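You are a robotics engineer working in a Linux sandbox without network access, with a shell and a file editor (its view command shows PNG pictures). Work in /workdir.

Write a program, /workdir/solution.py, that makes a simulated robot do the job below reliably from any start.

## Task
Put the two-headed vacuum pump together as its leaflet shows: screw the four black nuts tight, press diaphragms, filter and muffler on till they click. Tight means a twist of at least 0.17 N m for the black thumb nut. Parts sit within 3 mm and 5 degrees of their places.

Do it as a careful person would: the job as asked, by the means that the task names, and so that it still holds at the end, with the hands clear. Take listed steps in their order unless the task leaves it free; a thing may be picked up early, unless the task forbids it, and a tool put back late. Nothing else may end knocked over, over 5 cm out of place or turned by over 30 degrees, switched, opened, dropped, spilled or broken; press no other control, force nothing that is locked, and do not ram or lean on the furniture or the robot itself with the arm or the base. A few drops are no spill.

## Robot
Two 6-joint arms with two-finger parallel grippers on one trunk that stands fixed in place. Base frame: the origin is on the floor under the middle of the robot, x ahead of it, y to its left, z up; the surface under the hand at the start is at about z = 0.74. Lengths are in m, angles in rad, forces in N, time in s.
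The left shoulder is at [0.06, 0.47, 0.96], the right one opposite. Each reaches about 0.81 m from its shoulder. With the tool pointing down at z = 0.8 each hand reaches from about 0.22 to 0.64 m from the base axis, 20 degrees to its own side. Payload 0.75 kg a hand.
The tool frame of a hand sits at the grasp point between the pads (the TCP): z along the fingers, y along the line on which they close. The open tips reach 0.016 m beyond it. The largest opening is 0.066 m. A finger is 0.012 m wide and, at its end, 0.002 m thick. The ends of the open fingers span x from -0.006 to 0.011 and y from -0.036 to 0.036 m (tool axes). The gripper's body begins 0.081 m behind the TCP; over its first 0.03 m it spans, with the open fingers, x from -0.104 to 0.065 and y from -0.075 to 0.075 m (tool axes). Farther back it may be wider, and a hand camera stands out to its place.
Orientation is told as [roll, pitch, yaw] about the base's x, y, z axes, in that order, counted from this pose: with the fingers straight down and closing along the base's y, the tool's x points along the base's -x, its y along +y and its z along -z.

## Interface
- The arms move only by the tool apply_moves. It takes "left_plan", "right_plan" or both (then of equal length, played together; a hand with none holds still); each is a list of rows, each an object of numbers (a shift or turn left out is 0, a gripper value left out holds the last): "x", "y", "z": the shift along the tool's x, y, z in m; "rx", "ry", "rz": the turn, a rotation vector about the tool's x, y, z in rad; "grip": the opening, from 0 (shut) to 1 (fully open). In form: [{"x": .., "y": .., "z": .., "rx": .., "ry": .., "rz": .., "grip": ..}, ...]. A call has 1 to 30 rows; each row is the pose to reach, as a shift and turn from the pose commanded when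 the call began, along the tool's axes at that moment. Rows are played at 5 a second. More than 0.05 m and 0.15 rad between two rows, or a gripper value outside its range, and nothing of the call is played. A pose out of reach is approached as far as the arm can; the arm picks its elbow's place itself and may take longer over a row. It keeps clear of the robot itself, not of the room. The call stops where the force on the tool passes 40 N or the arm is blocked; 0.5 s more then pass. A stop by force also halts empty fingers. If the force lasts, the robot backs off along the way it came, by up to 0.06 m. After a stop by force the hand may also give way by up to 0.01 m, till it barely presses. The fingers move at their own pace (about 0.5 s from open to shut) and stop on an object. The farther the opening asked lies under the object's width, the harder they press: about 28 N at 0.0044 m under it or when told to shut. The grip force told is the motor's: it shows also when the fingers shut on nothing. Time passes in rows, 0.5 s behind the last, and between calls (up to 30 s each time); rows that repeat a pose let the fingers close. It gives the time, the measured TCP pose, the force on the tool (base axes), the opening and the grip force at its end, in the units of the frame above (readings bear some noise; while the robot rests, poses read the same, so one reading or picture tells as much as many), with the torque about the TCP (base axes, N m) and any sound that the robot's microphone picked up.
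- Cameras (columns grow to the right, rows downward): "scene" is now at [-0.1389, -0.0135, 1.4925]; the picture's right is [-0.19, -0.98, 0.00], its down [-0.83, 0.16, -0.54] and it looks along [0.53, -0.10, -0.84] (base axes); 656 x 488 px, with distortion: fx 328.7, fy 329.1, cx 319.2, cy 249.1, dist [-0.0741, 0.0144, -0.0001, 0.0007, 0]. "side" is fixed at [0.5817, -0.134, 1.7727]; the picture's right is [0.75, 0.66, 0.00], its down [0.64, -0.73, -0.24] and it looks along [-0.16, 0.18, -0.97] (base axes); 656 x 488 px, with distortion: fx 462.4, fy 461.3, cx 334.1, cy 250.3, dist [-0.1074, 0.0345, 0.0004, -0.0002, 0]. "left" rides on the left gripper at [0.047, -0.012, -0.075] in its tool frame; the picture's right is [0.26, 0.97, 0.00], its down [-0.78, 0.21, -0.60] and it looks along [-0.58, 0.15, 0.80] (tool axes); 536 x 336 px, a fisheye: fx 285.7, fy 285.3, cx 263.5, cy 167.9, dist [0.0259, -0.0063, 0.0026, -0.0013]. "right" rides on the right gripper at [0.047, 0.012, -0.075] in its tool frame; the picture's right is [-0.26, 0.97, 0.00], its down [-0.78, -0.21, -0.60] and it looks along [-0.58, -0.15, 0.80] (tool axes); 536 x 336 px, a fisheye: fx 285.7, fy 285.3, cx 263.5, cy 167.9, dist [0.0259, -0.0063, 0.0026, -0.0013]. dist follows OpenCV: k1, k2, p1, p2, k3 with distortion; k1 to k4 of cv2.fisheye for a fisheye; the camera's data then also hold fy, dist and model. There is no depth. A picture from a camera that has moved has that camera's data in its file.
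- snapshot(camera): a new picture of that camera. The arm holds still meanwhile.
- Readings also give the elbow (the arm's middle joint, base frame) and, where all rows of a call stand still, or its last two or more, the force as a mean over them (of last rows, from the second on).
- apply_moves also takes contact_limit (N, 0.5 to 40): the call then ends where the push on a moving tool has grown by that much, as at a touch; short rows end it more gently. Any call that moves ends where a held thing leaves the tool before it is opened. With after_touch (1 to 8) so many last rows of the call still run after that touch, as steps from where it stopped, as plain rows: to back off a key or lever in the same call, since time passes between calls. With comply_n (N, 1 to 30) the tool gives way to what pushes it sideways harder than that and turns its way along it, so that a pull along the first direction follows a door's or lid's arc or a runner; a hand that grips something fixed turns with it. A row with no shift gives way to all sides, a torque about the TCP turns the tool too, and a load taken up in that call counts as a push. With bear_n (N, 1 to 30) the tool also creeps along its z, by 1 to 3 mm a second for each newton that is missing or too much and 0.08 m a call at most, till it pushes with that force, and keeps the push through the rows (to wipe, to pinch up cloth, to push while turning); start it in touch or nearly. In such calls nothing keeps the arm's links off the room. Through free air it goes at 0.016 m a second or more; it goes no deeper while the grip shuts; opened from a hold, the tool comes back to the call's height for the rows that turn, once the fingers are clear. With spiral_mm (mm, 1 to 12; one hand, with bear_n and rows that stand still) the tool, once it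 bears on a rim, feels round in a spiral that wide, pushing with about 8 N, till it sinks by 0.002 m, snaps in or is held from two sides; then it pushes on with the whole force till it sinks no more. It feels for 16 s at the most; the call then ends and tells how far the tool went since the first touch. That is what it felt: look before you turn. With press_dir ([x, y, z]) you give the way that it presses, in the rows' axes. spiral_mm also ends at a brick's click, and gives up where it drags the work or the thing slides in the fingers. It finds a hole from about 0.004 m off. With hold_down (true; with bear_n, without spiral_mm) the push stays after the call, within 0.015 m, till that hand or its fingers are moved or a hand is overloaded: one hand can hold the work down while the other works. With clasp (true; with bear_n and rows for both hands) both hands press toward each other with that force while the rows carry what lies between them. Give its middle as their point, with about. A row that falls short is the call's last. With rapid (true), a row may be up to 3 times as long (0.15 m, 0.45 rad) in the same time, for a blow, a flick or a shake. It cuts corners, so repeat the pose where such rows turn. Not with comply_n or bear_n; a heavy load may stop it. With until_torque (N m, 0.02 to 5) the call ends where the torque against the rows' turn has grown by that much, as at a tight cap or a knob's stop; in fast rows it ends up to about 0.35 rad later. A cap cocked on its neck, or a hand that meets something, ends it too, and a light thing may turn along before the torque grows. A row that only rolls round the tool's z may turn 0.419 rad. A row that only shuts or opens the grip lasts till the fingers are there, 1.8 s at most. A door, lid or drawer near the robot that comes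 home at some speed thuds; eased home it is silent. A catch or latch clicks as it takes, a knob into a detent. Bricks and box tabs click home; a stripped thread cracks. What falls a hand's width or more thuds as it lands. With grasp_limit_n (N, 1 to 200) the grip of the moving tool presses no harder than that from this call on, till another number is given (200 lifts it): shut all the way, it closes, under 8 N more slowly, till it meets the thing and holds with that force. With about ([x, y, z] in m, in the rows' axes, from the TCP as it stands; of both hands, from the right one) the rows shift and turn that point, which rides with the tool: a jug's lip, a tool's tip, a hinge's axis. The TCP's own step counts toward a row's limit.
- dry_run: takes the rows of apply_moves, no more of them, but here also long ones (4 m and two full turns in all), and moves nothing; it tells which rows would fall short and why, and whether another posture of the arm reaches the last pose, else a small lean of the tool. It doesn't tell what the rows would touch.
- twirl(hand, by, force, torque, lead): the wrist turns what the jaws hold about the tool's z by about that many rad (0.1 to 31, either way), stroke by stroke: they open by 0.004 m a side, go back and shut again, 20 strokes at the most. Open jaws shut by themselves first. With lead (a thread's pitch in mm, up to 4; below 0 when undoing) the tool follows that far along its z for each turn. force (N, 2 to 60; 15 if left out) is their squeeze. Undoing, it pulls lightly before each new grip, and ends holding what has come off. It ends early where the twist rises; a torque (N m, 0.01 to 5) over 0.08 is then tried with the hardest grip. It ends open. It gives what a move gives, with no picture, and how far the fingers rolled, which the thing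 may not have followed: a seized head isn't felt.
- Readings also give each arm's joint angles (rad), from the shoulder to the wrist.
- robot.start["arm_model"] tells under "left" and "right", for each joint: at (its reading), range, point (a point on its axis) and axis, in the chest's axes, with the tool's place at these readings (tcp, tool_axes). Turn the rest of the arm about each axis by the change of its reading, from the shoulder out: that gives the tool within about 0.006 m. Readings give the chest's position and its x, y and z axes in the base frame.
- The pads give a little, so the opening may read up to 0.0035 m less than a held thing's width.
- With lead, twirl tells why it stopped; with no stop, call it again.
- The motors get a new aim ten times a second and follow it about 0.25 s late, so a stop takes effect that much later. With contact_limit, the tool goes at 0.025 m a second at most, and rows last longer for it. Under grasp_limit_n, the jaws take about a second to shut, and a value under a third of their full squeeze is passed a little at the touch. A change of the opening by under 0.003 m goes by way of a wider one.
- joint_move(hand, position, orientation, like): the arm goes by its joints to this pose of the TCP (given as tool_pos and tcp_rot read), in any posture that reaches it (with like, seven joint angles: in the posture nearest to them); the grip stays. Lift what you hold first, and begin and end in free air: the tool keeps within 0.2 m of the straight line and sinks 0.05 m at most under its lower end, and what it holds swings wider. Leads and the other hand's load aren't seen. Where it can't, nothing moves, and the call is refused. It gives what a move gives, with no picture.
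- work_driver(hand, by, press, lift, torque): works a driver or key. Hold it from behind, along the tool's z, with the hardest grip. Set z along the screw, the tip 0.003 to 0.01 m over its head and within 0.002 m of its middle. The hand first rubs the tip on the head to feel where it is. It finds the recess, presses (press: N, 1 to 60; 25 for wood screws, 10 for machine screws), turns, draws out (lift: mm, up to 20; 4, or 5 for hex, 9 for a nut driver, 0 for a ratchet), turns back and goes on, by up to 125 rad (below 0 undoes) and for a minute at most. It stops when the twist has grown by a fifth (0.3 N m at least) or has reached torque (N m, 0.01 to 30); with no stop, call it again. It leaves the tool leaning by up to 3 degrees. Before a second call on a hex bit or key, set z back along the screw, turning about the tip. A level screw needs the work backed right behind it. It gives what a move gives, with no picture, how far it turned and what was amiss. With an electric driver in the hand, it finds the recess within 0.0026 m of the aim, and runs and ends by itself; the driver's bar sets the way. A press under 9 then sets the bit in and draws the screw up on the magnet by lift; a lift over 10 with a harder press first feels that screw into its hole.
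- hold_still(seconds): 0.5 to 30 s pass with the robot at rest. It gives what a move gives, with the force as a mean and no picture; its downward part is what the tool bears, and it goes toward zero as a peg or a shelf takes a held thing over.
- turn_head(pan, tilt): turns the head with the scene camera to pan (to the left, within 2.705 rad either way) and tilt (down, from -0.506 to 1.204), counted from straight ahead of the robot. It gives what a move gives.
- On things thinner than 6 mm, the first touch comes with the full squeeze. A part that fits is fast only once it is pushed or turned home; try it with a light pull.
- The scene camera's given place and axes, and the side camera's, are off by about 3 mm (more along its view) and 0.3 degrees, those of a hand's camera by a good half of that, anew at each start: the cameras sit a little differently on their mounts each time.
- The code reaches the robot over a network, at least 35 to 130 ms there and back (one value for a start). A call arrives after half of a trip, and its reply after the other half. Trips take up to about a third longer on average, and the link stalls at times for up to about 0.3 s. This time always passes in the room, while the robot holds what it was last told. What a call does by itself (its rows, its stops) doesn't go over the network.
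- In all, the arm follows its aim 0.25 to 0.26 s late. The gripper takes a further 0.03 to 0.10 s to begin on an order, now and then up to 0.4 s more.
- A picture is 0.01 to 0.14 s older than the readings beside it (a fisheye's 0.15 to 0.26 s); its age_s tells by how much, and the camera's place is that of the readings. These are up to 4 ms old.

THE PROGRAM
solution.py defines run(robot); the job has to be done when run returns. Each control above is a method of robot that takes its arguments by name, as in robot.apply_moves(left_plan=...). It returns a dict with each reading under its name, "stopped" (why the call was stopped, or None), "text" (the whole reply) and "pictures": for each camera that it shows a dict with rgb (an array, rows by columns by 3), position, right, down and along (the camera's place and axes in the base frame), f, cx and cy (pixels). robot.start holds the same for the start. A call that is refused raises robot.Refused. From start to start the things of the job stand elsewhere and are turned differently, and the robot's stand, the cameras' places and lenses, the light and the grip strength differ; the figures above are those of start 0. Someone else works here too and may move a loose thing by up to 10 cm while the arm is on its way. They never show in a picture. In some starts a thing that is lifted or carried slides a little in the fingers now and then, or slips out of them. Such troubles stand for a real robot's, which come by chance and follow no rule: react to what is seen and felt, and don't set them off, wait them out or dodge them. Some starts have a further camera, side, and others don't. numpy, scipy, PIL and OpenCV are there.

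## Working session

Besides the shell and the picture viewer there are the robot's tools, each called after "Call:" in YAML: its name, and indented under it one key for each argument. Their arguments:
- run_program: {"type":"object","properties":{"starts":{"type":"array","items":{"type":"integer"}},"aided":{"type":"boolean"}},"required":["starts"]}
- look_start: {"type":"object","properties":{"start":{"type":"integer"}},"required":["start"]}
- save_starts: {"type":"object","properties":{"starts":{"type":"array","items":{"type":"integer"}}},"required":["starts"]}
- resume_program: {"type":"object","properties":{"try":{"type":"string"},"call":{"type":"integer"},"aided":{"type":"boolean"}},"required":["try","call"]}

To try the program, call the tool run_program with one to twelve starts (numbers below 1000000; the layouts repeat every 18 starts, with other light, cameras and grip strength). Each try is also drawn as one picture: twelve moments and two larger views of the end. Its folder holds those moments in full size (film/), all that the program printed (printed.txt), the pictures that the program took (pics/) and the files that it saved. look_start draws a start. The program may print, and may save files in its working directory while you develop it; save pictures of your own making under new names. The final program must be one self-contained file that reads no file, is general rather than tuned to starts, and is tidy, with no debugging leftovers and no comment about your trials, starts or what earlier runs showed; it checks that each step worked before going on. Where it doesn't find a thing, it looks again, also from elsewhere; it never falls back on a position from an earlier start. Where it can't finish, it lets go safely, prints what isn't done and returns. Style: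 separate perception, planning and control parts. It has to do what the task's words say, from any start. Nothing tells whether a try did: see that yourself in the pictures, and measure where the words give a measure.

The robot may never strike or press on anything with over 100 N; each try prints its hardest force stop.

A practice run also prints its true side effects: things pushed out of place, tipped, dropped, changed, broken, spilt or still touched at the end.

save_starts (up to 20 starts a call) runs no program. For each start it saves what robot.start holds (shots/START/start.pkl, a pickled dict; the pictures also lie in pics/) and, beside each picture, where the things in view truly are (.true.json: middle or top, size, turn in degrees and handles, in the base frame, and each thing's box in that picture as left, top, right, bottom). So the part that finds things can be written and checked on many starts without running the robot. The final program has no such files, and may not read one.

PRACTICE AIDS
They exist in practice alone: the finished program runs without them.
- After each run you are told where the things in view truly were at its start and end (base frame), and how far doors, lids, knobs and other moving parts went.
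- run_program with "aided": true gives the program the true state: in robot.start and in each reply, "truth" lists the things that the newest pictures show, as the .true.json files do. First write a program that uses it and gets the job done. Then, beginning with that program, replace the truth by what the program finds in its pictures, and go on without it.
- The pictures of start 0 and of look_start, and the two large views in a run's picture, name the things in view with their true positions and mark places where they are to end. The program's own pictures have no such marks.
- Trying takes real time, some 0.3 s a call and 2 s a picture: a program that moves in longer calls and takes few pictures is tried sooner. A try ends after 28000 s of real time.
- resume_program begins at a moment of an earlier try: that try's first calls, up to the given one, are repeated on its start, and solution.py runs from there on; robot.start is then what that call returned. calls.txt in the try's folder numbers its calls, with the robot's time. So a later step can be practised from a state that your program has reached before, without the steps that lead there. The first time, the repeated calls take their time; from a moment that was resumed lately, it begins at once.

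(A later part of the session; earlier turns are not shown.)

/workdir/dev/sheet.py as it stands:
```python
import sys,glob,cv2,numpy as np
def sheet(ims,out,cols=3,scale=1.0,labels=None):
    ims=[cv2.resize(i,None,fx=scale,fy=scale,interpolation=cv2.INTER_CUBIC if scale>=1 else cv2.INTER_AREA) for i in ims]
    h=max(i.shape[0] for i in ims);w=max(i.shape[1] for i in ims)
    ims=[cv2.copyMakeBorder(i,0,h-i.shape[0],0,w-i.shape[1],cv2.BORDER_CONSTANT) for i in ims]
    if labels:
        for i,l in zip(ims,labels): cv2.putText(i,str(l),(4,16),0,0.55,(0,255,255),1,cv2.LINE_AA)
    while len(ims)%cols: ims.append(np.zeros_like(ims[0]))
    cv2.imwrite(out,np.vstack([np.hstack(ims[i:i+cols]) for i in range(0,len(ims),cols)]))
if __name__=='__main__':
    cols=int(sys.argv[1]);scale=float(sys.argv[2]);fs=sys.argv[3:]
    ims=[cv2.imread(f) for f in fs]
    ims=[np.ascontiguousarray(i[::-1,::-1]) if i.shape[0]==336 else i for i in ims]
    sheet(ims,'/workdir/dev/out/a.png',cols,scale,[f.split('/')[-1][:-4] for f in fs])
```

```bash
cd /workdir; cat dev/x3.py; cut -c1-200 runs/010_start12/printed.txt | tail -75
```

```text
def run(robot):
    robot=Spy(robot); job=Job(robot); VERBOSE[0]=0
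    T=robot.start['truth']; truth_items(job,T['things'] if isinstance(T,dict) else T)
    L,R=job.arms['left'],job.arms['right']
    job.park(L); job.calibrate(R)
    arm=R
    def seat(x,y,z): return job.drive.pose@level(np.array([x,y,z])*MM)
    try:
      for kind,z,top in((DIAPHRAGM,61.5,68),(PLATE,66,100),(BLUE_HEAD,76,100)):
        it=min([i for i in job.items if i.kind is kind],key=lambda i:i.pose.p[1])
        P=plan_transfer(arm.model,it,seat(0,-BLOCK_Y,z),job.others(it),0.74,0.04); print(kind.name,P.cost,180-np.degrees(P.grip.lean))
        job.pick(arm,it,P.grip); print('width',arm.opening)
        print('entered',job.enter(arm,it,P.goal,(top-z)*MM))
        arm.glide(P.goal@it.pose.inv,0.03,free=False,push=arm.yielding(np.array([0,0,-4,0,0,0])),rest=1); job.look(arm)
        job.release(arm,it,P.goal); tell(job,kind.name); print(it.pose.p*1e3)
      it=min([i for i in job.items if i.kind is NUT],key=lambda i:i.pose.p[1])
      stud=seat(40,-BLOCK_Y,88); tilt=0.45; az=arm.model.heading(stud.p); A=0.7
      grip=grip_pose(NUT,tilt,0); it.pose=level(it.pose.p,arm.model.heading(it.pose.p))
      job.pick(arm,it,grip); print('width',arm.opening)
      def at(h,z): return level(stud.p+z*UP,az+h)
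      job.travel(arm,at(A,.024)@it.pose.inv); job.look(arm)
      arm.glide(at(A,.016)@it.pose.inv,0.03,lead_in=1,rest=1); job.look(arm)
      arm.settle(at(A,.015)@it.pose.inv,FINE,it.pose.p); job.look(arm)
      def nut():
          T=robot.truth; T=T['things'] if isinstance(T,dict) else T
          return [(t['centre'],t['foot_top_z'],t['yaw'],t['tilt']) for t in T if 'nut' in t['name'] and t['centre'][2]>0.78 or 'drive' in t['name']]
      print(nut()); VERBOSE[0]=1
      arm.glide(at(A,.005)@it.pose.inv,0.015,free=False,lead_in=1,rest=1); job.look(arm); print(nut())
      print('CHECKPOINT',robot.n)
      for k in range(14):
          z=it.place.p[2]-stud.p[2]; hold=it.pose.inv
          arm.trace([at(A-2*A*s,z-.004)@hold for s in eased(14)],free=False,rest=1); job.look(arm); print('STROKE',k,nut())
          z=it.place.p[2]-stud.p[2]
          arm.grip(0.032); it.attach(job.drive,slack_for(NUT,SEATED)); it.pose=job.drive.pose.inv@at(A,z)
          arm.trace([at(-A+2*A*s,z)@grip for s in eased(14)],free=False,rest=1); job.look(arm); print('   back',nut(),it.pose.p*1e3)
          arm.grip(0.0); it.attach(arm.tool,slack_for(NUT,HELD))
    finally: save(job)
    r n14 dq [ -197.    15.   -32.   689.    26. -1788.] miss [  0.5   3.  -12.7  -1.    7.8   0.2] [0.7 0.8 2.2] F [-26.4  -14.7   -0.4    0.04  -0.33  -0.1 ] 0.0315
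 look v041 c78 t154.5 r jump [ 0.2  0.3 -0.   0.  -0.   0.1] off [-3.4  2.1 -0.9 -0.4 -0.8 -1. ] head224:0.77 plat31:1.00 diap42:0.98 nut41:0.93 nut97:0.77 muff23:0.96 driv66:0.65
   back [([0.58, -0.095, 0.841], [0.833, 0.848], 167.0, 0), ([0.54, -0.025, 0.79], [0.74, 0.84], -90.0, 0)] [ 40.02 -70.27  93.26]
    r n14 dq [ 198.  -12.   34. -700.  -32. 1810.] miss [-2.1  2.3  7.5  3.2 -8.6 -1.9] [-0.  -0.7 -3.8] F [-24.6  -22.     3.3    0.3   -0.25   0.12] 0.0228
 look v042 c80 t160.8 r jump [-0.5  0.2  0.3 -0.  -0.1  0.1] off [-2.4  5.6  1.6  0.2 -1.7 -0.4] head138:0.82 nut74:0.65 filt78:0.87 driv48:0.79 | held [ 5.7 -1.9 18.4] at [ 39.6 -70.1  93.9  -0.1  -1
STROKE 2 [([0.58, -0.095, 0.841], [0.833, 0.848], 85.0, 0), ([0.54, -0.025, 0.79], [0.74, 0.84], -90.0, 0)]
    r n14 dq [ -201.    14.   -34.   700.    25. -1811.] miss [ -0.6 -10.   12.3   4.   -6.7  -4. ] [-0.3 -0.1  2.6] F [-26.6  -14.5   -0.1    0.17  -0.28  -0.15] 0.0318
 look v043 c82 t167.8 r jump [-0.1 -0.1 -0.3  0.1 -0.  -0. ] off [-3.7  1.8 -1.1 -0.4 -0.8 -1.1] head215:0.76 plat31:1.00 diap42:0.95 nut41:0.95 nut101:0.72 muff23:0.91 driv69:0.65
   back [([0.58, -0.095, 0.841], [0.833, 0.848], 85.0, 0), ([0.54, -0.025, 0.79], [0.74, 0.84], -90.0, 0)] [ 40.06 -70.27  93.05]
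    r n14 dq [ 195.  -17.   45. -689.  -41. 1798.] miss [-0.9  8.7 -5.6  3.1  4.3  0.6] [-0.3 -0.5 -4. ] F [-22.4  -19.9    3.4    0.24  -0.18   0.16] 0.0227
 look v044 c84 t174.1 r jump [-0.7  0.1  0.3 -0.  -0.1 -0.1] off [-2.8  5.6  1.6  0.2 -1.7 -0.6] head140:0.79 nut77:0.68 filt80:0.93 driv49:0.80 | held [ 5.8 -2.  17.5] at [ 39.6 -70.2  93.8   0.1  -1
STROKE 3 [([0.581, -0.095, 0.84], [0.833, 0.848], 4.0, 0), ([0.54, -0.025, 0.79], [0.74, 0.84], -90.0, 0)]
    r n14 dq [ -198.    19.   -45.   695.    40. -1805.] miss [-1.1 -8.3 10.2  5.2 -4.3 -2.4] [-0.4 -0.1  2.2] F [-28.2  -14.8    0.     0.02  -0.34  -0.1 ] 0.0315
 look v045 c86 t181.3 r jump [-0.3  0.  -0.2  0.1 -0.  -0. ] off [-4.   1.9 -1.1 -0.3 -0.8 -1.1] head204:0.77 plat32:0.47 diap42:0.95 nut41:0.93 nut101:0.79 muff23:0.91 driv60:0.63
   back [([0.581, -0.095, 0.841], [0.833, 0.848], 4.0, 0), ([0.54, -0.025, 0.79], [0.74, 0.84], -90.0, 0)] [ 40.06 -70.28  92.88]
    r n14 dq [ 194.  -20.   51. -690.  -50. 1796.] miss [ -0.3  12.8 -13.5   0.8   8.5   5.1] [ 0.2 -0.2 -3.8] F [-20.1  -17.3    4.7    0.12  -0.04   0.18] 0.0225
 look v046 c88 t187.6 r jump [-0.4  0.1  0.3 -0.1 -0.1 -0.1] off [-2.7  5.6  1.7  0.2 -1.7 -0.6] head138:0.82 nut76:0.67 filt80:0.93 driv54:0.78 | held [ 6.1 -2.  17.9] at [ 39.7 -70.2  93.6  -0.   -1
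STROKE 4 [([0.581, -0.095, 0.84], [0.833, 0.848], -77.0, 0), ([0.541, -0.025, 0.79], [0.74, 0.84], -90.0, 0)]
    r n14 dq [ -198.    21.   -47.   695.    42. -1794.] miss [-1.3 -9.2 13.2  6.1 -6.2 -9.1] [-0.5 -0.2  1.9] F [-27.1  -14.4   -0.6    0.05  -0.36  -0.12] 0.0323
 look v047 c90 t194.6 r jump [-0.7 -0.1 -0.1  0.1  0.  -0. ] off [-4.4  1.8 -1.  -0.4 -0.8 -1.1] head204:0.76 plat32:0.50 pipe16:0.81 diap44:0.93 nut41:0.93 nut101:0.76 muff23:0.91 driv62:0.66
   back [([0.581, -0.095, 0.84], [0.833, 0.848], -77.0, 0), ([0.541, -0.025, 0.79], [0.74, 0.84], -90.0, 0)] [ 40.13 -70.33  92.63]
    r n14 dq [ 193.  -11.   33. -685.  -36. 1791.] miss [-0.7  7.4 -2.6  2.2 -2.6  1.2] [ 0.2  0.1 -3.8] F [-10.3   -7.9    6.7    0.01   0.1    0.05] 0.0229
 look v048 c92 t200.9 r jump [-0.5  0.   0.2 -0.  -0.1 -0.1] off [-2.9  5.4  1.6  0.2 -1.7 -0.6] head133:0.83 nut76:0.59 filt80:0.89 driv46:0.80 | held [ 6.6 -2.  17.9] at [ 39.8 -70.2  93.4  -0.1  -1
STROKE 5 [([0.581, -0.095, 0.84], [0.833, 0.848], -161.0, 0), ([0.541, -0.025, 0.79], [0.74, 0.84], -90.0, 0)]
    r n14 dq [ -197.    10.   -25.   692.    24. -1797.] miss [-0.4  1.9 -6.7  5.8  4.9 -3.9] [-0.1  1.   1.3] F [-27.1  -14.6   -0.1    0.07  -0.35  -0.18] 0.0316
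 look v049 c94 t207.9 r jump [-0.8 -0.  -0.3  0.  -0.  -0.1] off [-4.6  1.8 -1.2 -0.4 -0.8 -1.2] head197:0.75 plat34:0.50 pipe26:0.88 diap41:0.98 nut41:0.93 nut100:0.76 muff23:0.91 driv55:0.69
   back [([0.581, -0.095, 0.84], [0.833, 0.848], -161.0, 0), ([0.541, -0.025, 0.79], [0.74, 0.84], -90.0, 0)] [ 40.13 -70.29  92.37]
    r n14 dq [ 197.   -9.   30. -691.  -31. 1801.] miss [ 0.1  8.2 -4.   0.1  0.8  8.9] [-0.2 -0.1 -3.9] F [-23.   -20.4    3.5    0.31  -0.1    0.15] 0.0229
 look v050 c96 t214.1 r jump [-0.5  0.2  0.2 -0.  -0.1 -0.1] off [-3.   5.6  1.6  0.2 -1.7 -0.7] head142:0.80 nut75:0.64 filt78:0.88 driv52:0.81 | held [ 5.5 -1.9 19.3] at [ 40.1 -70.2  93.2  -0.1  -2
STROKE 6 [([0.581, -0.095, 0.84], [0.832, 0.847], 117.0, 0), ([0.541, -0.025, 0.79], [0.74, 0.84], -90.0, 0)]
    r n14 dq [ -199.    20.   -42.   695.    32. -1797.] miss [ 0.5  1.1 -5.5  1.9  1.5 -0.7] [0.4 1.  1.3] F [-27.1  -14.7   -0.9    0.03  -0.36  -0.13] 0.0319
 look v051 c98 t221.1 r jump [-0.7 -0.   0.1 -0.  -0.  -0.1] off [-4.6  1.9 -0.9 -0.4 -0.8 -1.2] head196:0.78 plat35:0.51 pipe26:0.96 diap44:0.95 nut41:0.95 nut94:0.71 muff23:0.91 driv70:0.66
   back [([0.581, -0.095, 0.84], [0.832, 0.847], 117.0, 0), ([0.541, -0.025, 0.79], [0.74, 0.84], -90.0, 0)] [ 40.28 -70.37  92.33]
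    r n14 dq [ 198.  -13.   37. -691.  -37. 1802.] miss [-0.7  7.8 -3.3  1.8  0.5 -4. ] [-0.1 -0.3 -3.9] F [-23.2  -21.3    3.1    0.34  -0.25   0.13] 0.0226
 look v052 c100 t227.2 r jump [-0.4  0.   0.1 -0.  -0.1 -0.1] off [-3.   5.5  1.6  0.2 -1.7 -0.7] head146:0.80 nut76:0.61 filt78:0.88 driv48:0.81 | held [ 5.1 -1.9 19.6] at [ 40.3 -70.   93.1   0.2  -
STROKE 7 [([0.582, -0.095, 0.84], [0.832, 0.847], 38.0, 0), ([0.541, -0.025, 0.79], [0.74, 0.84], -89.0, 0)]
    r n14 dq [ -199.    24.   -49.   694.    38. -1808.] miss [  1.2   2.9 -11.6   3.    9.1  -1.6] [-0.3  1.5  2. ] F [-23.7  -12.4    0.3    0.08  -0.34  -0.15] 0.0322
 look v053 c102 t234.2 r jump [-0.9 -0.2  0.2 -0.  -0.  -0.1] off [-4.9  1.7 -0.8 -0.4 -0.8 -1.2] head194:0.78 plat37:0.51 pipe27:0.89 diap42:0.95 nut41:0.93 nut99:0.74 muff23:0.96 driv62:0.77
   back [([0.582, -0.095, 0.84], [0.832, 0.847], 38.0, 0), ([0.541, -0.025, 0.79], [0.74, 0.84], -89.0, 0)] [ 40.42 -70.39  92.22]
    r n14 dq [ 198.  -14.   40. -688.  -41. 1801.] miss [ 0.1  5.7  1.5  0.  -4.1  5.7] [-0.3  0.  -3.9] F [-25.9  -22.4    4.     0.14  -0.11   0.14] 0.0223
 look v054 c104 t240.4 r jump [-0.4 -0.1  0.1 -0.1 -0.1 -0. ] off [-3.   5.3  1.6  0.1 -1.7 -0.6] head146:0.79 nut72:0.61 filt78:0.86 driv55:0.76 | held [ 4.7 -2.  19.2] at [ 40.5 -70.2  92.7  -0.2  -
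STROKE 8 [([0.582, -0.095, 0.839], [0.832, 0.847], -45.0, 0), ([0.541, -0.025, 0.79], [0.74, 0.84], -89.0, 0)]
    r n14 dq [ -199.    19.   -39.   691.    30. -1786.] miss [-1.2 -7.7  8.4  5.6 -2.2 -6.1] [-0.5 -0.1  2.4] F [-27.   -14.5   -0.9    0.05  -0.38  -0.13] 0.0326
 look v055 c106 t247.4 r jump [-0.9 -0.   0.1 -0.  -0.  -0.2] off [-5.   1.8 -0.9 -0.4 -0.8 -1.3] head192:0.78 plat35:0.51 pipe24:0.88 diap46:0.93 nut41:0.93 nut95:0.71 muff23:0.91 driv70:0.79
   back [([0.582, -0.095, 0.839], [0.832, 0.847], -45.0, 0), ([0.541, -0.025, 0.79], [0.74, 0.84], -89.0, 0)] [ 40.43 -70.42  91.98]
    r n14 dq [ 193.  -13.   37. -683.  -38. 1791.] miss [ -0.2   1.8   9.   -0.8 -10.9   5. ] [-0.2 -0.1 -3.7] F [-24.8  -20.9    1.7    0.38  -0.21   0.14] 0.0227
 look v056 c108 t253.7 r jump [-0.4 -0.1  0.3 -0.  -0.1 -0.1] off [-3.   5.2  1.7  0.2 -1.7 -0.7] head137:0.85 nut76:0.64 filt80:0.86 driv47:0.91 | held [ 6.1 -2.  18. ] at [ 40.4 -70.2  92.5  -0.2  -
STROKE 9 [([0.582, -0.095, 0.839], [0.832, 0.847], -127.0, 0), ([0.541, -0.025, 0.79], [0.74, 0.84], -89.0, 0)]
    r n14 dq [ -196.     5.   -14.   686.    16. -1792.] miss [ 0.3 -2.2 -3.1  5.7  3.6 -5.1] [-0.4  1.3  2.7] F [-27.2  -15.     0.2    0.04  -0.34  -0.11] 0.0315
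 look v057 c110 t260.7 r jump [-0.8 -0.1  0.1  0.  -0.1 -0.1] off [-5.   1.7 -0.8 -0.4 -0.8 -1.2] head191:0.78 plat39:0.49 pipe22:1.00 diap41:0.98 nut41:0.98 nut97:0.70 muff23:0.91 driv52:0.85
   back [([0.582, -0.095, 0.839], [0.832, 0.847], -127.0, 0), ([0.541, -0.025, 0.79], [0.74, 0.84], -89.0, 0)] [ 40.43 -70.4   91.75]
    r n14 dq [ 197.  -19.   50. -682.  -48. 1796.] miss [ -0.4  14.1 -16.9   5.4  12.7   1.2] [-0.3  0.1 -4. ] F [-20.9  -17.9    2.2    0.15  -0.13   0.11] 0.0226
 look v058 c112 t266.9 r jump [-0.3 -0.  -0.  -0.  -0.1 -0.1] off [-3.   5.4  1.5  0.2 -1.7 -0.6] head150:0.80 nut74:0.66 filt80:0.89 driv55:0.82 | held [ 4.5 -2.1 18.6] at [ 40.7 -70.3  91.9   0.3  -
STROKE 10 [([0.582, -0.095, 0.839], [0.831, 0.846], 153.0, 0), ([0.541, -0.025, 0.79], [0.74, 0.84], -89.0, 0)]
    r n14 dq [ -198.    26.   -57.   691.    48. -1792.] miss [-0.8 -3.2  0.   7.5  0.  -4.2] [0.  0.9 2.5] F [-27.5  -14.7   -1.2    0.04  -0.35  -0.15] 0.0316
 look v059 c114 t273.9 r jump [-0.9 -0.   0.2 -0.  -0.  -0.2] off [-5.1  1.8 -0.8 -0.4 -0.8 -1.3] head188:0.73 plat39:0.49 pipe22:0.95 diap43:0.88 nut41:0.98 nut93:0.73 muff23:0.91 driv61:0.75
   back [([0.582, -0.095, 0.839], [0.831, 0.846], 153.0, 0), ([0.541, -0.025, 0.79], [0.74, 0.84], -89.0, 0)] [ 40.46 -70.39  91.51]
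    r n14 dq [ 198.  -14.   41. -692.  -40. 1804.] miss [ -1.4  15.3 -18.6   7.2  14.4  -5. ] [-0.2 -0.3 -4.3] F [-20.6  -18.5    3.4    0.27  -0.13   0.13] 0.0223
 look v060 c116 t280.1 r jump [-0.5 -0.3 -0.1 -0.1 -0.1 -0. ] off [-3.3  5.2  1.5  0.2 -1.7 -0.6] head152:0.82 nut71:0.66 filt80:0.89 driv53:0.81 | held [ 5.2 -2.  18.3] at [ 40.4 -70.2  91.8   0.3   
STROKE 11 [([0.582, -0.095, 0.839], [0.831, 0.846], 72.0, 0), ([0.541, -0.025, 0.79], [0.74, 0.84], -89.0, 0)]
    r n14 dq [ -199.    27.   -62.   699.    53. -1803.] miss [ 0.4 -0.2 -4.   5.6  1.9 -2.3] [-0.1  1.4  1.8] F [-27.5  -14.2   -1.1    0.05  -0.34  -0.15] 0.0325
 look v061 c118 t287.1 r jump [-1.  -0.3  0.1  0.  -0.1 -0.2] off [-5.4  1.5 -0.8 -0.4 -0.9 -1.3] head186:0.75 plat39:0.49 pipe26:0.92 diap49:0.94 nut41:0.95 nut99:0.67 muff23:0.96 driv70:0.71
   back [([0.582, -0.095, 0.839], [0.831, 0.846], 72.0, 0), ([0.541, -0.025, 0.79], [0.74, 0.84], -89.0, 0)] [ 40.53 -70.42  91.41]
    r n14 dq [ 198.  -14.   39. -685.  -39. 1798.] miss [  0.1  13.3 -14.5   3.    9.8   6.8] [-0.3  0.2 -4. ] F [-22.9  -19.7    2.7    0.05  -0.29   0.16] 0.0225
 look v062 c120 t293.3 r jump [-0.3 -0.2  0.1 -0.1 -0.1 -0.1] off [-3.2  5.2  1.6  0.1 -1.7 -0.7] head149:0.79 nut75:0.67 filt80:0.89 driv55:0.87 | held [ 4.8 -2.  19. ] at [ 40.7 -70.3  91.8  -0.1  -
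STROKE 12 [([0.582, -0.095, 0.838], [0.831, 0.846], -10.0, 0), ([0.541, -0.025, 0.79], [0.74, 0.84], -89.0, 0)]
    r n14 dq [ -198.    24.   -51.   692.    41. -1793.] miss [-0.1 -4.6  4.7  3.8 -2.  -5.2] [-0.3  0.4  1.6] F [-26.8  -14.6   -1.4    0.16  -0.28  -0.16] 0.0313
 look v063 c122 t300.4 r jump [-0.7 -0.4  0.2 -0.  -0.  -0.2] off [-5.1  1.4 -0.8 -0.4 -0.8 -1.4] head191:0.73 plat37:0.49 pipe24:0.88 diap41:0.95 nut41:0.98 nut95:0.74 muff23:0.91 driv56:0.84
   back [([0.582, -0.095, 0.838], [0.831, 0.846], -10.0, 0), ([0.541, -0.025, 0.79], [0.74, 0.84], -89.0, 0)] [ 40.47 -70.38  91.16]
    r n14 dq [ 197.  -15.   41. -692.  -37. 1800.] miss [-0.8  5.5 -0.2  4.9  0.6  1.2] [-0.8 -0.3 -3.8] F [-22.3  -20.7    2.7    0.28  -0.39   0.17] 0.0229
 look v064 c124 t306.7 r jump [-0.6 -0.1  0.2 -0.  -0.1 -0.1] off [-3.4  5.2  1.8  0.2 -1.8 -0.7] head147:0.79 nut75:0.56 filt80:0.89 driv47:0.89 | held [ 6.  -1.9 18.9] at [ 40.6 -70.1  91.6  -0.1  -
STROKE 13 [([0.582, -0.095, 0.838], [0.831, 0.846], -91.0, 0), ([0.541, -0.025, 0.79], [0.74, 0.84], -89.0, 0)]
    r n14 dq [ -199.    19.   -41.   698.    36. -1803.] miss [ 1.5 -4.4 -0.1  0.4  1.2  2.1] [-0.4  1.   2.8] F [-27.1  -13.9    0.2    0.05  -0.34  -0.11] 0.0318
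 look v065 c126 t313.7 r jump [-0.9 -0.2  0.2  0.  -0.1 -0.3] off [-5.4  1.5 -0.7 -0.4 -0.9 -1.5] head187:0.78 plat39:0.51 pipe21:0.95 diap44:0.98 nut41:0.95 nut96:0.71 muff23:0.96 driv67:0.81
   back [([0.582, -0.095, 0.838], [0.831, 0.846], -91.0, 0), ([0.541, -0.025, 0.79], [0.74, 0.84], -89.0, 0)] [ 40.6  -70.47  90.97]
```

```bash
cd /workdir; ls runs/014_start1/pics | sed -n 1,200p | tr '\n' ' ' | cut -c1-1500; cut -c1-230 runs/014_start1/printed.txt | sed -n 1,58p
```

```text
000_left.json 000_left.png 000_right.json 000_right.png 000_scene.json 000_scene.png 000_side.json 000_side.png 008_scene.json 008_scene.png 011_left.json 011_left.png 013_left.json 013_left.png 016_left.json 016_left.png 019_left.json 019_left.png 022_left.json 022_left.png 025_left.json 025_left.png 029_left.json 029_left.png 034_left.json 034_left.png 036_left.json 036_left.png 042_left.json 042_left.png 044_left.json 044_left.png 046_left.json 046_left.png 052_left.json 052_left.png 054_left.json 054_left.png 057_left.json 057_left.png 061_left.json 061_left.png 064_left.json 064_left.png 066_left.json 066_left.png 070_left.json 070_left.png 075_left.json 075_left.png 081_right.json 081_right.png 084_right.json 084_right.png 086_right.json 086_right.png 090_right.json 090_right.png 092_right.json 092_right.png 096_right.json 096_right.png 099_right.json 099_right.png 104_right.json 104_right.png 106_right.json 106_right.png 109_right.json 109_right.png 112_right.json 112_right.png 114_right.json 114_right.png 117_right.json 117_right.png 119_right.json 119_right.png 122_right.json 122_right.png 124_right.json 124_right.png 126_right.json 126_right.png 128_right.json 128_right.png 134_right.json 134_right.png 136_right.json 136_right.png 138_right.json 138_right.png 144_right.json 144_right.png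 146_right.json 146_right.png 149_right.json 149_right.png 151_right.json 151_right.png 158_right.json 158_right.png 162_right.json 162_right.png 164_right.json 164_right.png 168_rig
 overlook v0007 [(' drive', 545.0, -28.0), (' plate', 539.0, -213.0), (' plate', 537.0, 129.0), ('p head', 513.0, -311.0), ('p head', 540.0, 233.0), ('k pipe', 409.0, -37.0), ('phragm', 653.0, -148.0), ('phragm', 671.0, 108.0), ('
== CHECKPOINT 7 t8.6 cpu6 left diaphragm: pump diaphragm from [671. 108.] L cost 11 tilt 40 hold 0 to [545.  42. 802.]
 look v0009 t18.2 l jump [ 7.1  2.3 -0.1  2.5  0.8 -1.1] 
 look v0011 t21.1 l jump [-0.4 -1.  -1.1 -0.3  0.  -0.2] 
 look v0013 t25.0 l jump [-0.4 -0.4 -0.3 -0.1  0.2 -0.1] 
 look v0016 t29.7 l jump [ 1.2 -1.1  0.7 -0.2 -0.  -0.1] 
 look v0018 t31.3 l jump [ 0.1 -0.1 -0.1  0.   0.  -0. ] 
 look v0021 t33.8 l jump [ 0.2 -0.2  0.4  0.1  0.  -0. ] 
 look v0024 t36.4 l jump [-0.1  0.1  0.  -0.   0.  -0. ] diap84:0.8 | grip [10.8  0.2 21.4] at [127.3 139.1  13.4  -0.9  -1.1   3.2] TRUE [127. 138.  13.] yaw 16 tilt 0
 look v0028 t42.0 l jump [-0.6  0.4 -0.2  0.   0.1  0.1] diap84:0.7 | grip [10.8  0.1 21.3] at [ -0.7  72.9  78.5   0.1   0.3 -35. ] TRUE [ 0. 72. 77.] yaw -23 tilt 2
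 look v0030 t43.5 l jump [ 0.2 -0.1 -0.2  0.  -0.1  0. ] diap83:0.8 | grip [10.8  0.1 21.3] at [  0.2  69.5  71.7  -0.4  -0.3 -34.9] TRUE [ 1. 69. 71.] yaw -23 tilt 2
 look v0035 t48.3 l jump [-0.2 -0.   0.2  0.  -0.  -0. ] diap86:0.7 | grip [10.9  0.  20.9] at [  0.3  69.4  67.8   1.4   1.2 -35.1] TRUE [ 1. 69. 65.] yaw -23 tilt 4
 look v0037 t49.9 l jump [ 0.1  0.  -0.4  0.  -0.   0. ] diap86:0.7 | grip [11.2 -0.1 20.7] at [ -0.7  69.4  75.8   0.6   0.9 -35. ] TRUE [ 0. 68. 74.] yaw -22 tilt 3
 look v0039 t51.4 l jump [-0.  -0.1 -0.  -0.  -0.  -0. ] diap86:0.8 | grip [11.3 -0.1 20.7] at [ -1.2  69.   70.8   0.1   0.2 -35. ] TRUE [-1. 68. 70.] yaw -22 tilt 2
 look v0044 t56.2 l jump [-0.1 -0.   0.2  0.  -0.   0. ] diap86:0.7 | grip [11.6  0.  20.6] at [  0.2  70.1  66.8   3.9   3.1 -34.8] TRUE [ 1. 69. 63.] yaw -22 tilt 7
 look v0046 t58.0 l jump [ 0.5 -0.  -0.7 -0.1 -0.  -0.1] diap89:0.8 | grip [12.2  0.  20.3] at [ -0.7  71.7  65.7   2.3   2.  -35.2] TRUE [-1. 70. 64.] yaw -21 tilt 3
 look v0048 t59.7 l jump [-0.1  0.   0.2  0.  -0.   0. ] diap89:0.7 | grip [12.1  0.  20.4] at [ -0.5  70.1  70.7   0.2   0.1 -35.1] TRUE [-1. 69. 71.] yaw -21 tilt 0
 look v0052 t63.5 l jump [0.  0.1 0.2 0.  0.  0. ] diap89:0.4 | grip [12.1  0.  20.4] at [  1.9  69.3  67.5  -0.1  -0.6 -35. ] TRUE [ 1. 69. 64.] yaw -19 tilt 7
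 look v0054 t65.1 l jump [-0.  -0.1  0.1 -0.  -0.  -0. ] diap91:0.7 | grip [12.5  0.2 20.3] at [  0.7  70.9  75.9   4.9   4.1 -34.8] TRUE [ 0. 70. 73.] yaw -19 tilt 7
 look v0056 t67.1 l jump [ 0.3  0.2  0.1  0.2 -0.1  0.1] diap91:0.8 | grip [12.7 -0.  19.9] at [  0.8  72.2  71.6   0.7   0.6 -34.8] TRUE [ 0. 72. 71.] yaw -19 tilt 1
 look v0059 t70.2 l jump [-0.1 -0.1 -0.3 -0.1  0.  -0. ] diap59:0.8 | grip [13.  -0.1 19.1] at [ -0.2  71.9  61.8  -0.1  -0.5 -35. ] TRUE [-1. 71. 62.] yaw -19 tilt 0
   ! call 60 t=71.4 None ['heard: snap']
 look v0064 t74.9 l jump [-0.1 -0.3 -0.2 -0.  -0.1  0. ] diap58:0.6 | grip  at [  0.4  70.5  61.4  -0.2  -0.  -35. ] TRUE [-1. 70. 61.] yaw -19 tilt 0
== CHECKPOINT 64 t74.9 cpu11 right diaphragm: pump diaphragm from [ 653. -145.] R cost 8 tilt 32 hold 0 to [544. -98. 802.]
 look v0068 t86.4 r jump [ 8.6 -4.1 -1.5 -4.9 -1.4  4.5] head147:0.5 filt58:0.2 nut42:0.2
 look v0070 t89.3 r jump [ 1.   0.  -0.4 -0.2 -0.3  0.2] 
 look v0072 t93.2 r jump [-0.8 -0.4 -0.4 -0.1 -0.1  0.2] 
 look v0075 t97.0 r jump [ 0.9 -0.2  0.7 -0.1 -0.2  0.1] 
 look v0077 t98.7 r jump [ 0.2  0.3 -0.4  0.   0.1  0. ] 
 look v0080 t100.9 r jump [ 0.1 -0.1  0.  -0.   0.   0. ] 
 look v0083 t103.4 r jump [-0.1  0.2 -0.5  0.  -0.2 -0. ] diap84:0.4 | grip [12.1 -0.7 22.1] at [ 110.1 -123.6   13.3   -0.3    0.2  174.7] TRUE [ 111. -119.   15.] yaw -19 tilt 1
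 look v0087 t108.3 r jump [-0.6  0.2 -1.5  0.2 -0.   0.1] diap87:0.4 | grip [12.1 -0.7 22.1] at [  -0.5  -71.    76.1   -0.2    0.4 -159.9] TRUE [  0. -68.  77.] yaw 6 tilt 1
 look v0089 t109.9 r jump [ 0.   0.2 -0.  -0.  -0.   0. ] diap86:0.4 | grip [12.1 -0.7 22.1] at [   0.9  -70.6   70.7    0.1    0.1 -159.9] TRUE [  1. -67.  72.] yaw 6 tilt 1
 look v0092 t112.8 r jump [ 0.   0.1  0.1 -0.1 -0.  -0. ] diap85:0.4 | grip [12.1 -0.7 22.1] at [   1.1  -68.7   67.2    0.6    0.6 -159.7] TRUE [  1. -66.  69.] yaw 6 tilt 0
 look v0094 t114.3 r jump [-0.  -0.  -0.4 -0.   0.   0. ] diap86:0.4 | grip [12.1 -0.7 22.1] at [  -0.9  -70.7   75.7   -0.     0.1 -160. ] TRUE [ -1. -67.  76.] yaw 6 tilt 1
 look v0096 t115.7 r jump [ 0.1  0.  -0.1  0.  -0.  -0. ] diap85:0.4 | grip [12.1 -0.7 22.1] at [   0.2  -69.6   73.8    0.4    0.2 -159.9] TRUE [  0. -67.  75.] yaw 6 tilt 1
 look v0099 t118.6 r jump [-0.1 -0.   0.3 -0.1 -0.   0. ] diap85:0.4 | grip [12.1 -0.7 22.1] at [   0.7  -70.7   66.4    0.5   -0.1 -159.7] TRUE [  1. -68.  67.] yaw 6 tilt 2
 look v0101 t120.1 r jump [-0.1 -0.2 -0.5 -0.   0.   0.1] diap86:0.4 nut32:0.7 | grip [12.1 -0.7 22.1] at [  -0.8  -71.9   75.1    0.1   -0.6 -159.6] TRUE [ -1. -68.  76.] yaw 6 tilt 3
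 look v0103 t121.5 r jump [ 0.1  0.2  0.1  0.  -0.  -0.1] diap86:0.4 | grip [12.1 -0.7 22.1] at [   0.9  -69.9   72.1   -0.1   -0.3 -159.9] TRUE [  1. -67.  72.] yaw 6 tilt 3
 look v0105 t123.4 r jump [-0.  0.  0. -0. -0. -0.] diap86:0.4 | grip [12.1 -0.7 22.1] at [   2.6  -68.7   67.1    0.6    0.3 -160. ] TRUE [  3. -66.  68.] yaw 6 tilt 2
 look v0107 t124.9 r jump [-0.   0.1 -0.2 -0.   0.   0. ] diap86:0.4 | grip [12.1 -0.7 22.1] at [   1.   -70.5   76.1    0.1   -0.1 -159.9] TRUE [  1. -67.  76.] yaw 6 tilt 3
 look v0109 t126.3 r jump [ 0.1  0.1  0.2 -0.  -0.  -0. ] diap86:0.4 | grip [12.1 -0.7 22.1] at [   0.4  -70.3   72.4   -0.2   -0.1 -159.9] TRUE [  0. -67.  73.] yaw 6 tilt 3
 look v0114 t131.2 r jump [-0.1 -0.1 -0.1 -0.1  0.   0. ] diap85:0.5 | grip [12.  -0.1 21.9] at [   0.3  -68.7   67.3    1.8    0.1 -159.7] TRUE [  1. -66.  68.] yaw 6 tilt 2
 look v0116 t132.7 r jump [ 0.   0.1 -0.4 -0.   0.   0. ] diap86:0.5 | grip [11.9 -0.1 21.8] at [  -1.3  -70.2   75.1    0.4    0.2 -159.7] TRUE [ -1. -67.  74.] yaw 6 tilt 3
 look v0118 t134.3 r jump [ 0.   0.   0.1 -0.  -0.  -0. ] diap86:0.5 | grip [11.5 -0.1 22.1] at [  -0.4  -70.6   72.2    0.9    0.7 -159.9] TRUE [  0. -68.  71.] yaw 6 tilt 4
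 look v0123 t139.6 r jump [-0.1 -0.1  0.3 -0.1  0.  -0. ] diap84:0.5 | grip [11.1  0.2 21.7] at [   0.2  -69.7   66.9    0.7    1.3 -159.7] TRUE [  1. -68.  65.] yaw 6 tilt 6
 look v0125 t141.1 r jump [ 0.   0.1 -0.5 -0.  -0.  -0. ] diap85:0.5 | grip [10.2  0.  21.8] at [  -1.   -70.6   74.     1.8    3.  -159.9] TRUE [ -1. -69.  70.] yaw 6 tilt 7
 look v0127 t142.7 r jump [-0.   0.1  0.2  0.  -0.  -0. ] diap85:0.6 | grip [10.   0.  21.8] at [  -0.5  -71.    71.2    0.6    0.5 -159.9] TRUE [  0. -69.  66.] yaw 6 tilt 10
 look v0129 t144.7 r jump [-0.  -0.2  0.2 -0.  -0.  -0. ] diap60:0.7 | grip [10.1  0.1 21.6] at [   0.3  -70.3   64.5    0.7   -0.2 -159.9] TRUE [  1. -69.  59.] yaw 6 tilt 10
   ! call 131 t=146.9 None ['heard: snap']
 look v0135 t150.4 r jump [-0.1  0.6 -0.1 -0.  -0.   0.1] diap89:0.9 | grip  at [  -0.   -71.1   62.     0.7    0.8 -159.9] TRUE [  0. -70.  61.] yaw 5 tilt 0
== CHECKPOINT 135 t150.4 cpu16 right valve plate: valve plate from [ 538. -213.] R cost 2 tilt 12 hold 0 to [544. -98. 806.]
 look v0139 t156.7 r jump [ 0.8  0.   0.1 -0.3 -0.1 -0. ] driv167:0.6
 look v0141 t158.3 r jump [ 0.2 -0.2  0.4 -0.  -0.1  0.1] driv104:0.6
 look v0144 t160.6 r jump [-0.2 -0.1 -0.4  0.   0.   0. ] driv60:0.7
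 look v0147 t163.6 r jump [ 0.1  0.  -0.2  0.   0.   0. ] driv100:0.6 plat307:0.9 | grip [ 4.7 -0.1 19. ] at [  -4.5 -186.8   14.1    0.1   -0.1   19.8] TRUE [  -4. -186.   14.] yaw 20 tilt 0
 look v0151 t168.6 r jump [ 0.1  0.8  0.9 -0.1  0.1 -0.1] plat307:0.9 diap54:0.6 | grip [ 4.6 -0.1 19. ] at [  1.1 -68.  112.7  -0.1  -0.2   0.3] TRUE [  0. -67. 112.] yaw 0 tilt 0
 look v0153 t170.1 r jump [-0.3  0.2 -0.2  0.  -0.1 -0. ] plat307:0.9 diap62:0.5 | grip [ 4.6 -0.1 19. ] at [ -1.3 -68.8 102.1  -0.    0.   -0. ] TRUE [ -2. -68. 101.] yaw 0 tilt 0
```

```bash
cd /workdir; cat > dev/crops.py <<'E'
import sys,cv2,numpy as np
sys.path.insert(0,'/workdir/dev')
from sheet import sheet
# crops.py cols scale gamma x0 y0 x1 y1 files (after 180 rotation)
cols=int(sys.argv[1]);sc=float(sys.argv[2]);g=float(sys.argv[3]);x0,y0,x1,y1=map(int,sys.argv[4:8]);fs=sys.argv[8:]
ims=[]
for f in fs:
    i=cv2.imread(f)
    if i.shape[0]==336: i=i[::-1,::-1]
    k=1.5 if i.shape[0]==504 else 1
    i=i[int(y0*k):int(y1*k),int(x0*k):int(x1*k)]
    i=(255*(i/255.)**g).astype(np.uint8)
    ims.append(cv2.resize(i,(int((x1-x0)*sc),int((y1-y0)*sc)),interpolation=cv2.INTER_CUBIC))
sheet(ims,'/workdir/dev/out/a.png',cols,1.0,[f.split('/')[-1][:-4] for f in fs])
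E
cd runs/014_start1; ls pics | grep png | sed -n 60,200p | tr '\n' ' '; python3 ../../dev/crops.py 3 2.2 0.6 150 60 390 260 pics/025_left.png pics/029_left.png pics/081_right.png pics/084_right.png pics/090_right.png v0089.jpg
```

```text
194_left.png 196_left.png 199_left.png 203_left.png 207_left.png 212_left.png 217_left.png 219_left.png 222_left.png 225_left.png 230_left.png 232_left.png 234_left.png 239_left.png 243_left.png 245_left.png 248_left.png 251_left.png 256_left.png 261_left.png 267_right.png 269_right.png 272_right.png 275_right.png 279_right.png 282_right.png 284_right.png 289_right.png 293_right.png 295_right.png 299_right.png 302_right.png 307_right.png 312_right.png 317_left.png 320_left.png 323_left.png 326_left.png 330_left.png 332_left.png 338_left.png 343_left.png 346_left.png 348_left.png 351_left.png 354_left.png 359_left.png 361_left.png 365_left.png 367_left.png 369_left.png 372_left.png 374_left.png 376_left.png 382_left.png 384_left.png 386_left.png 391_left.png 393_left.png 395_left.png 398_left.png 400_left.png 403_left.png 408_left.png 410_left.png 412_left.png 416_left.png 418_left.png 420_left.png 425_left.png 427_left.png 430_left.png 435_left.png 437_left.png 439_left.png 443_left.png 
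```

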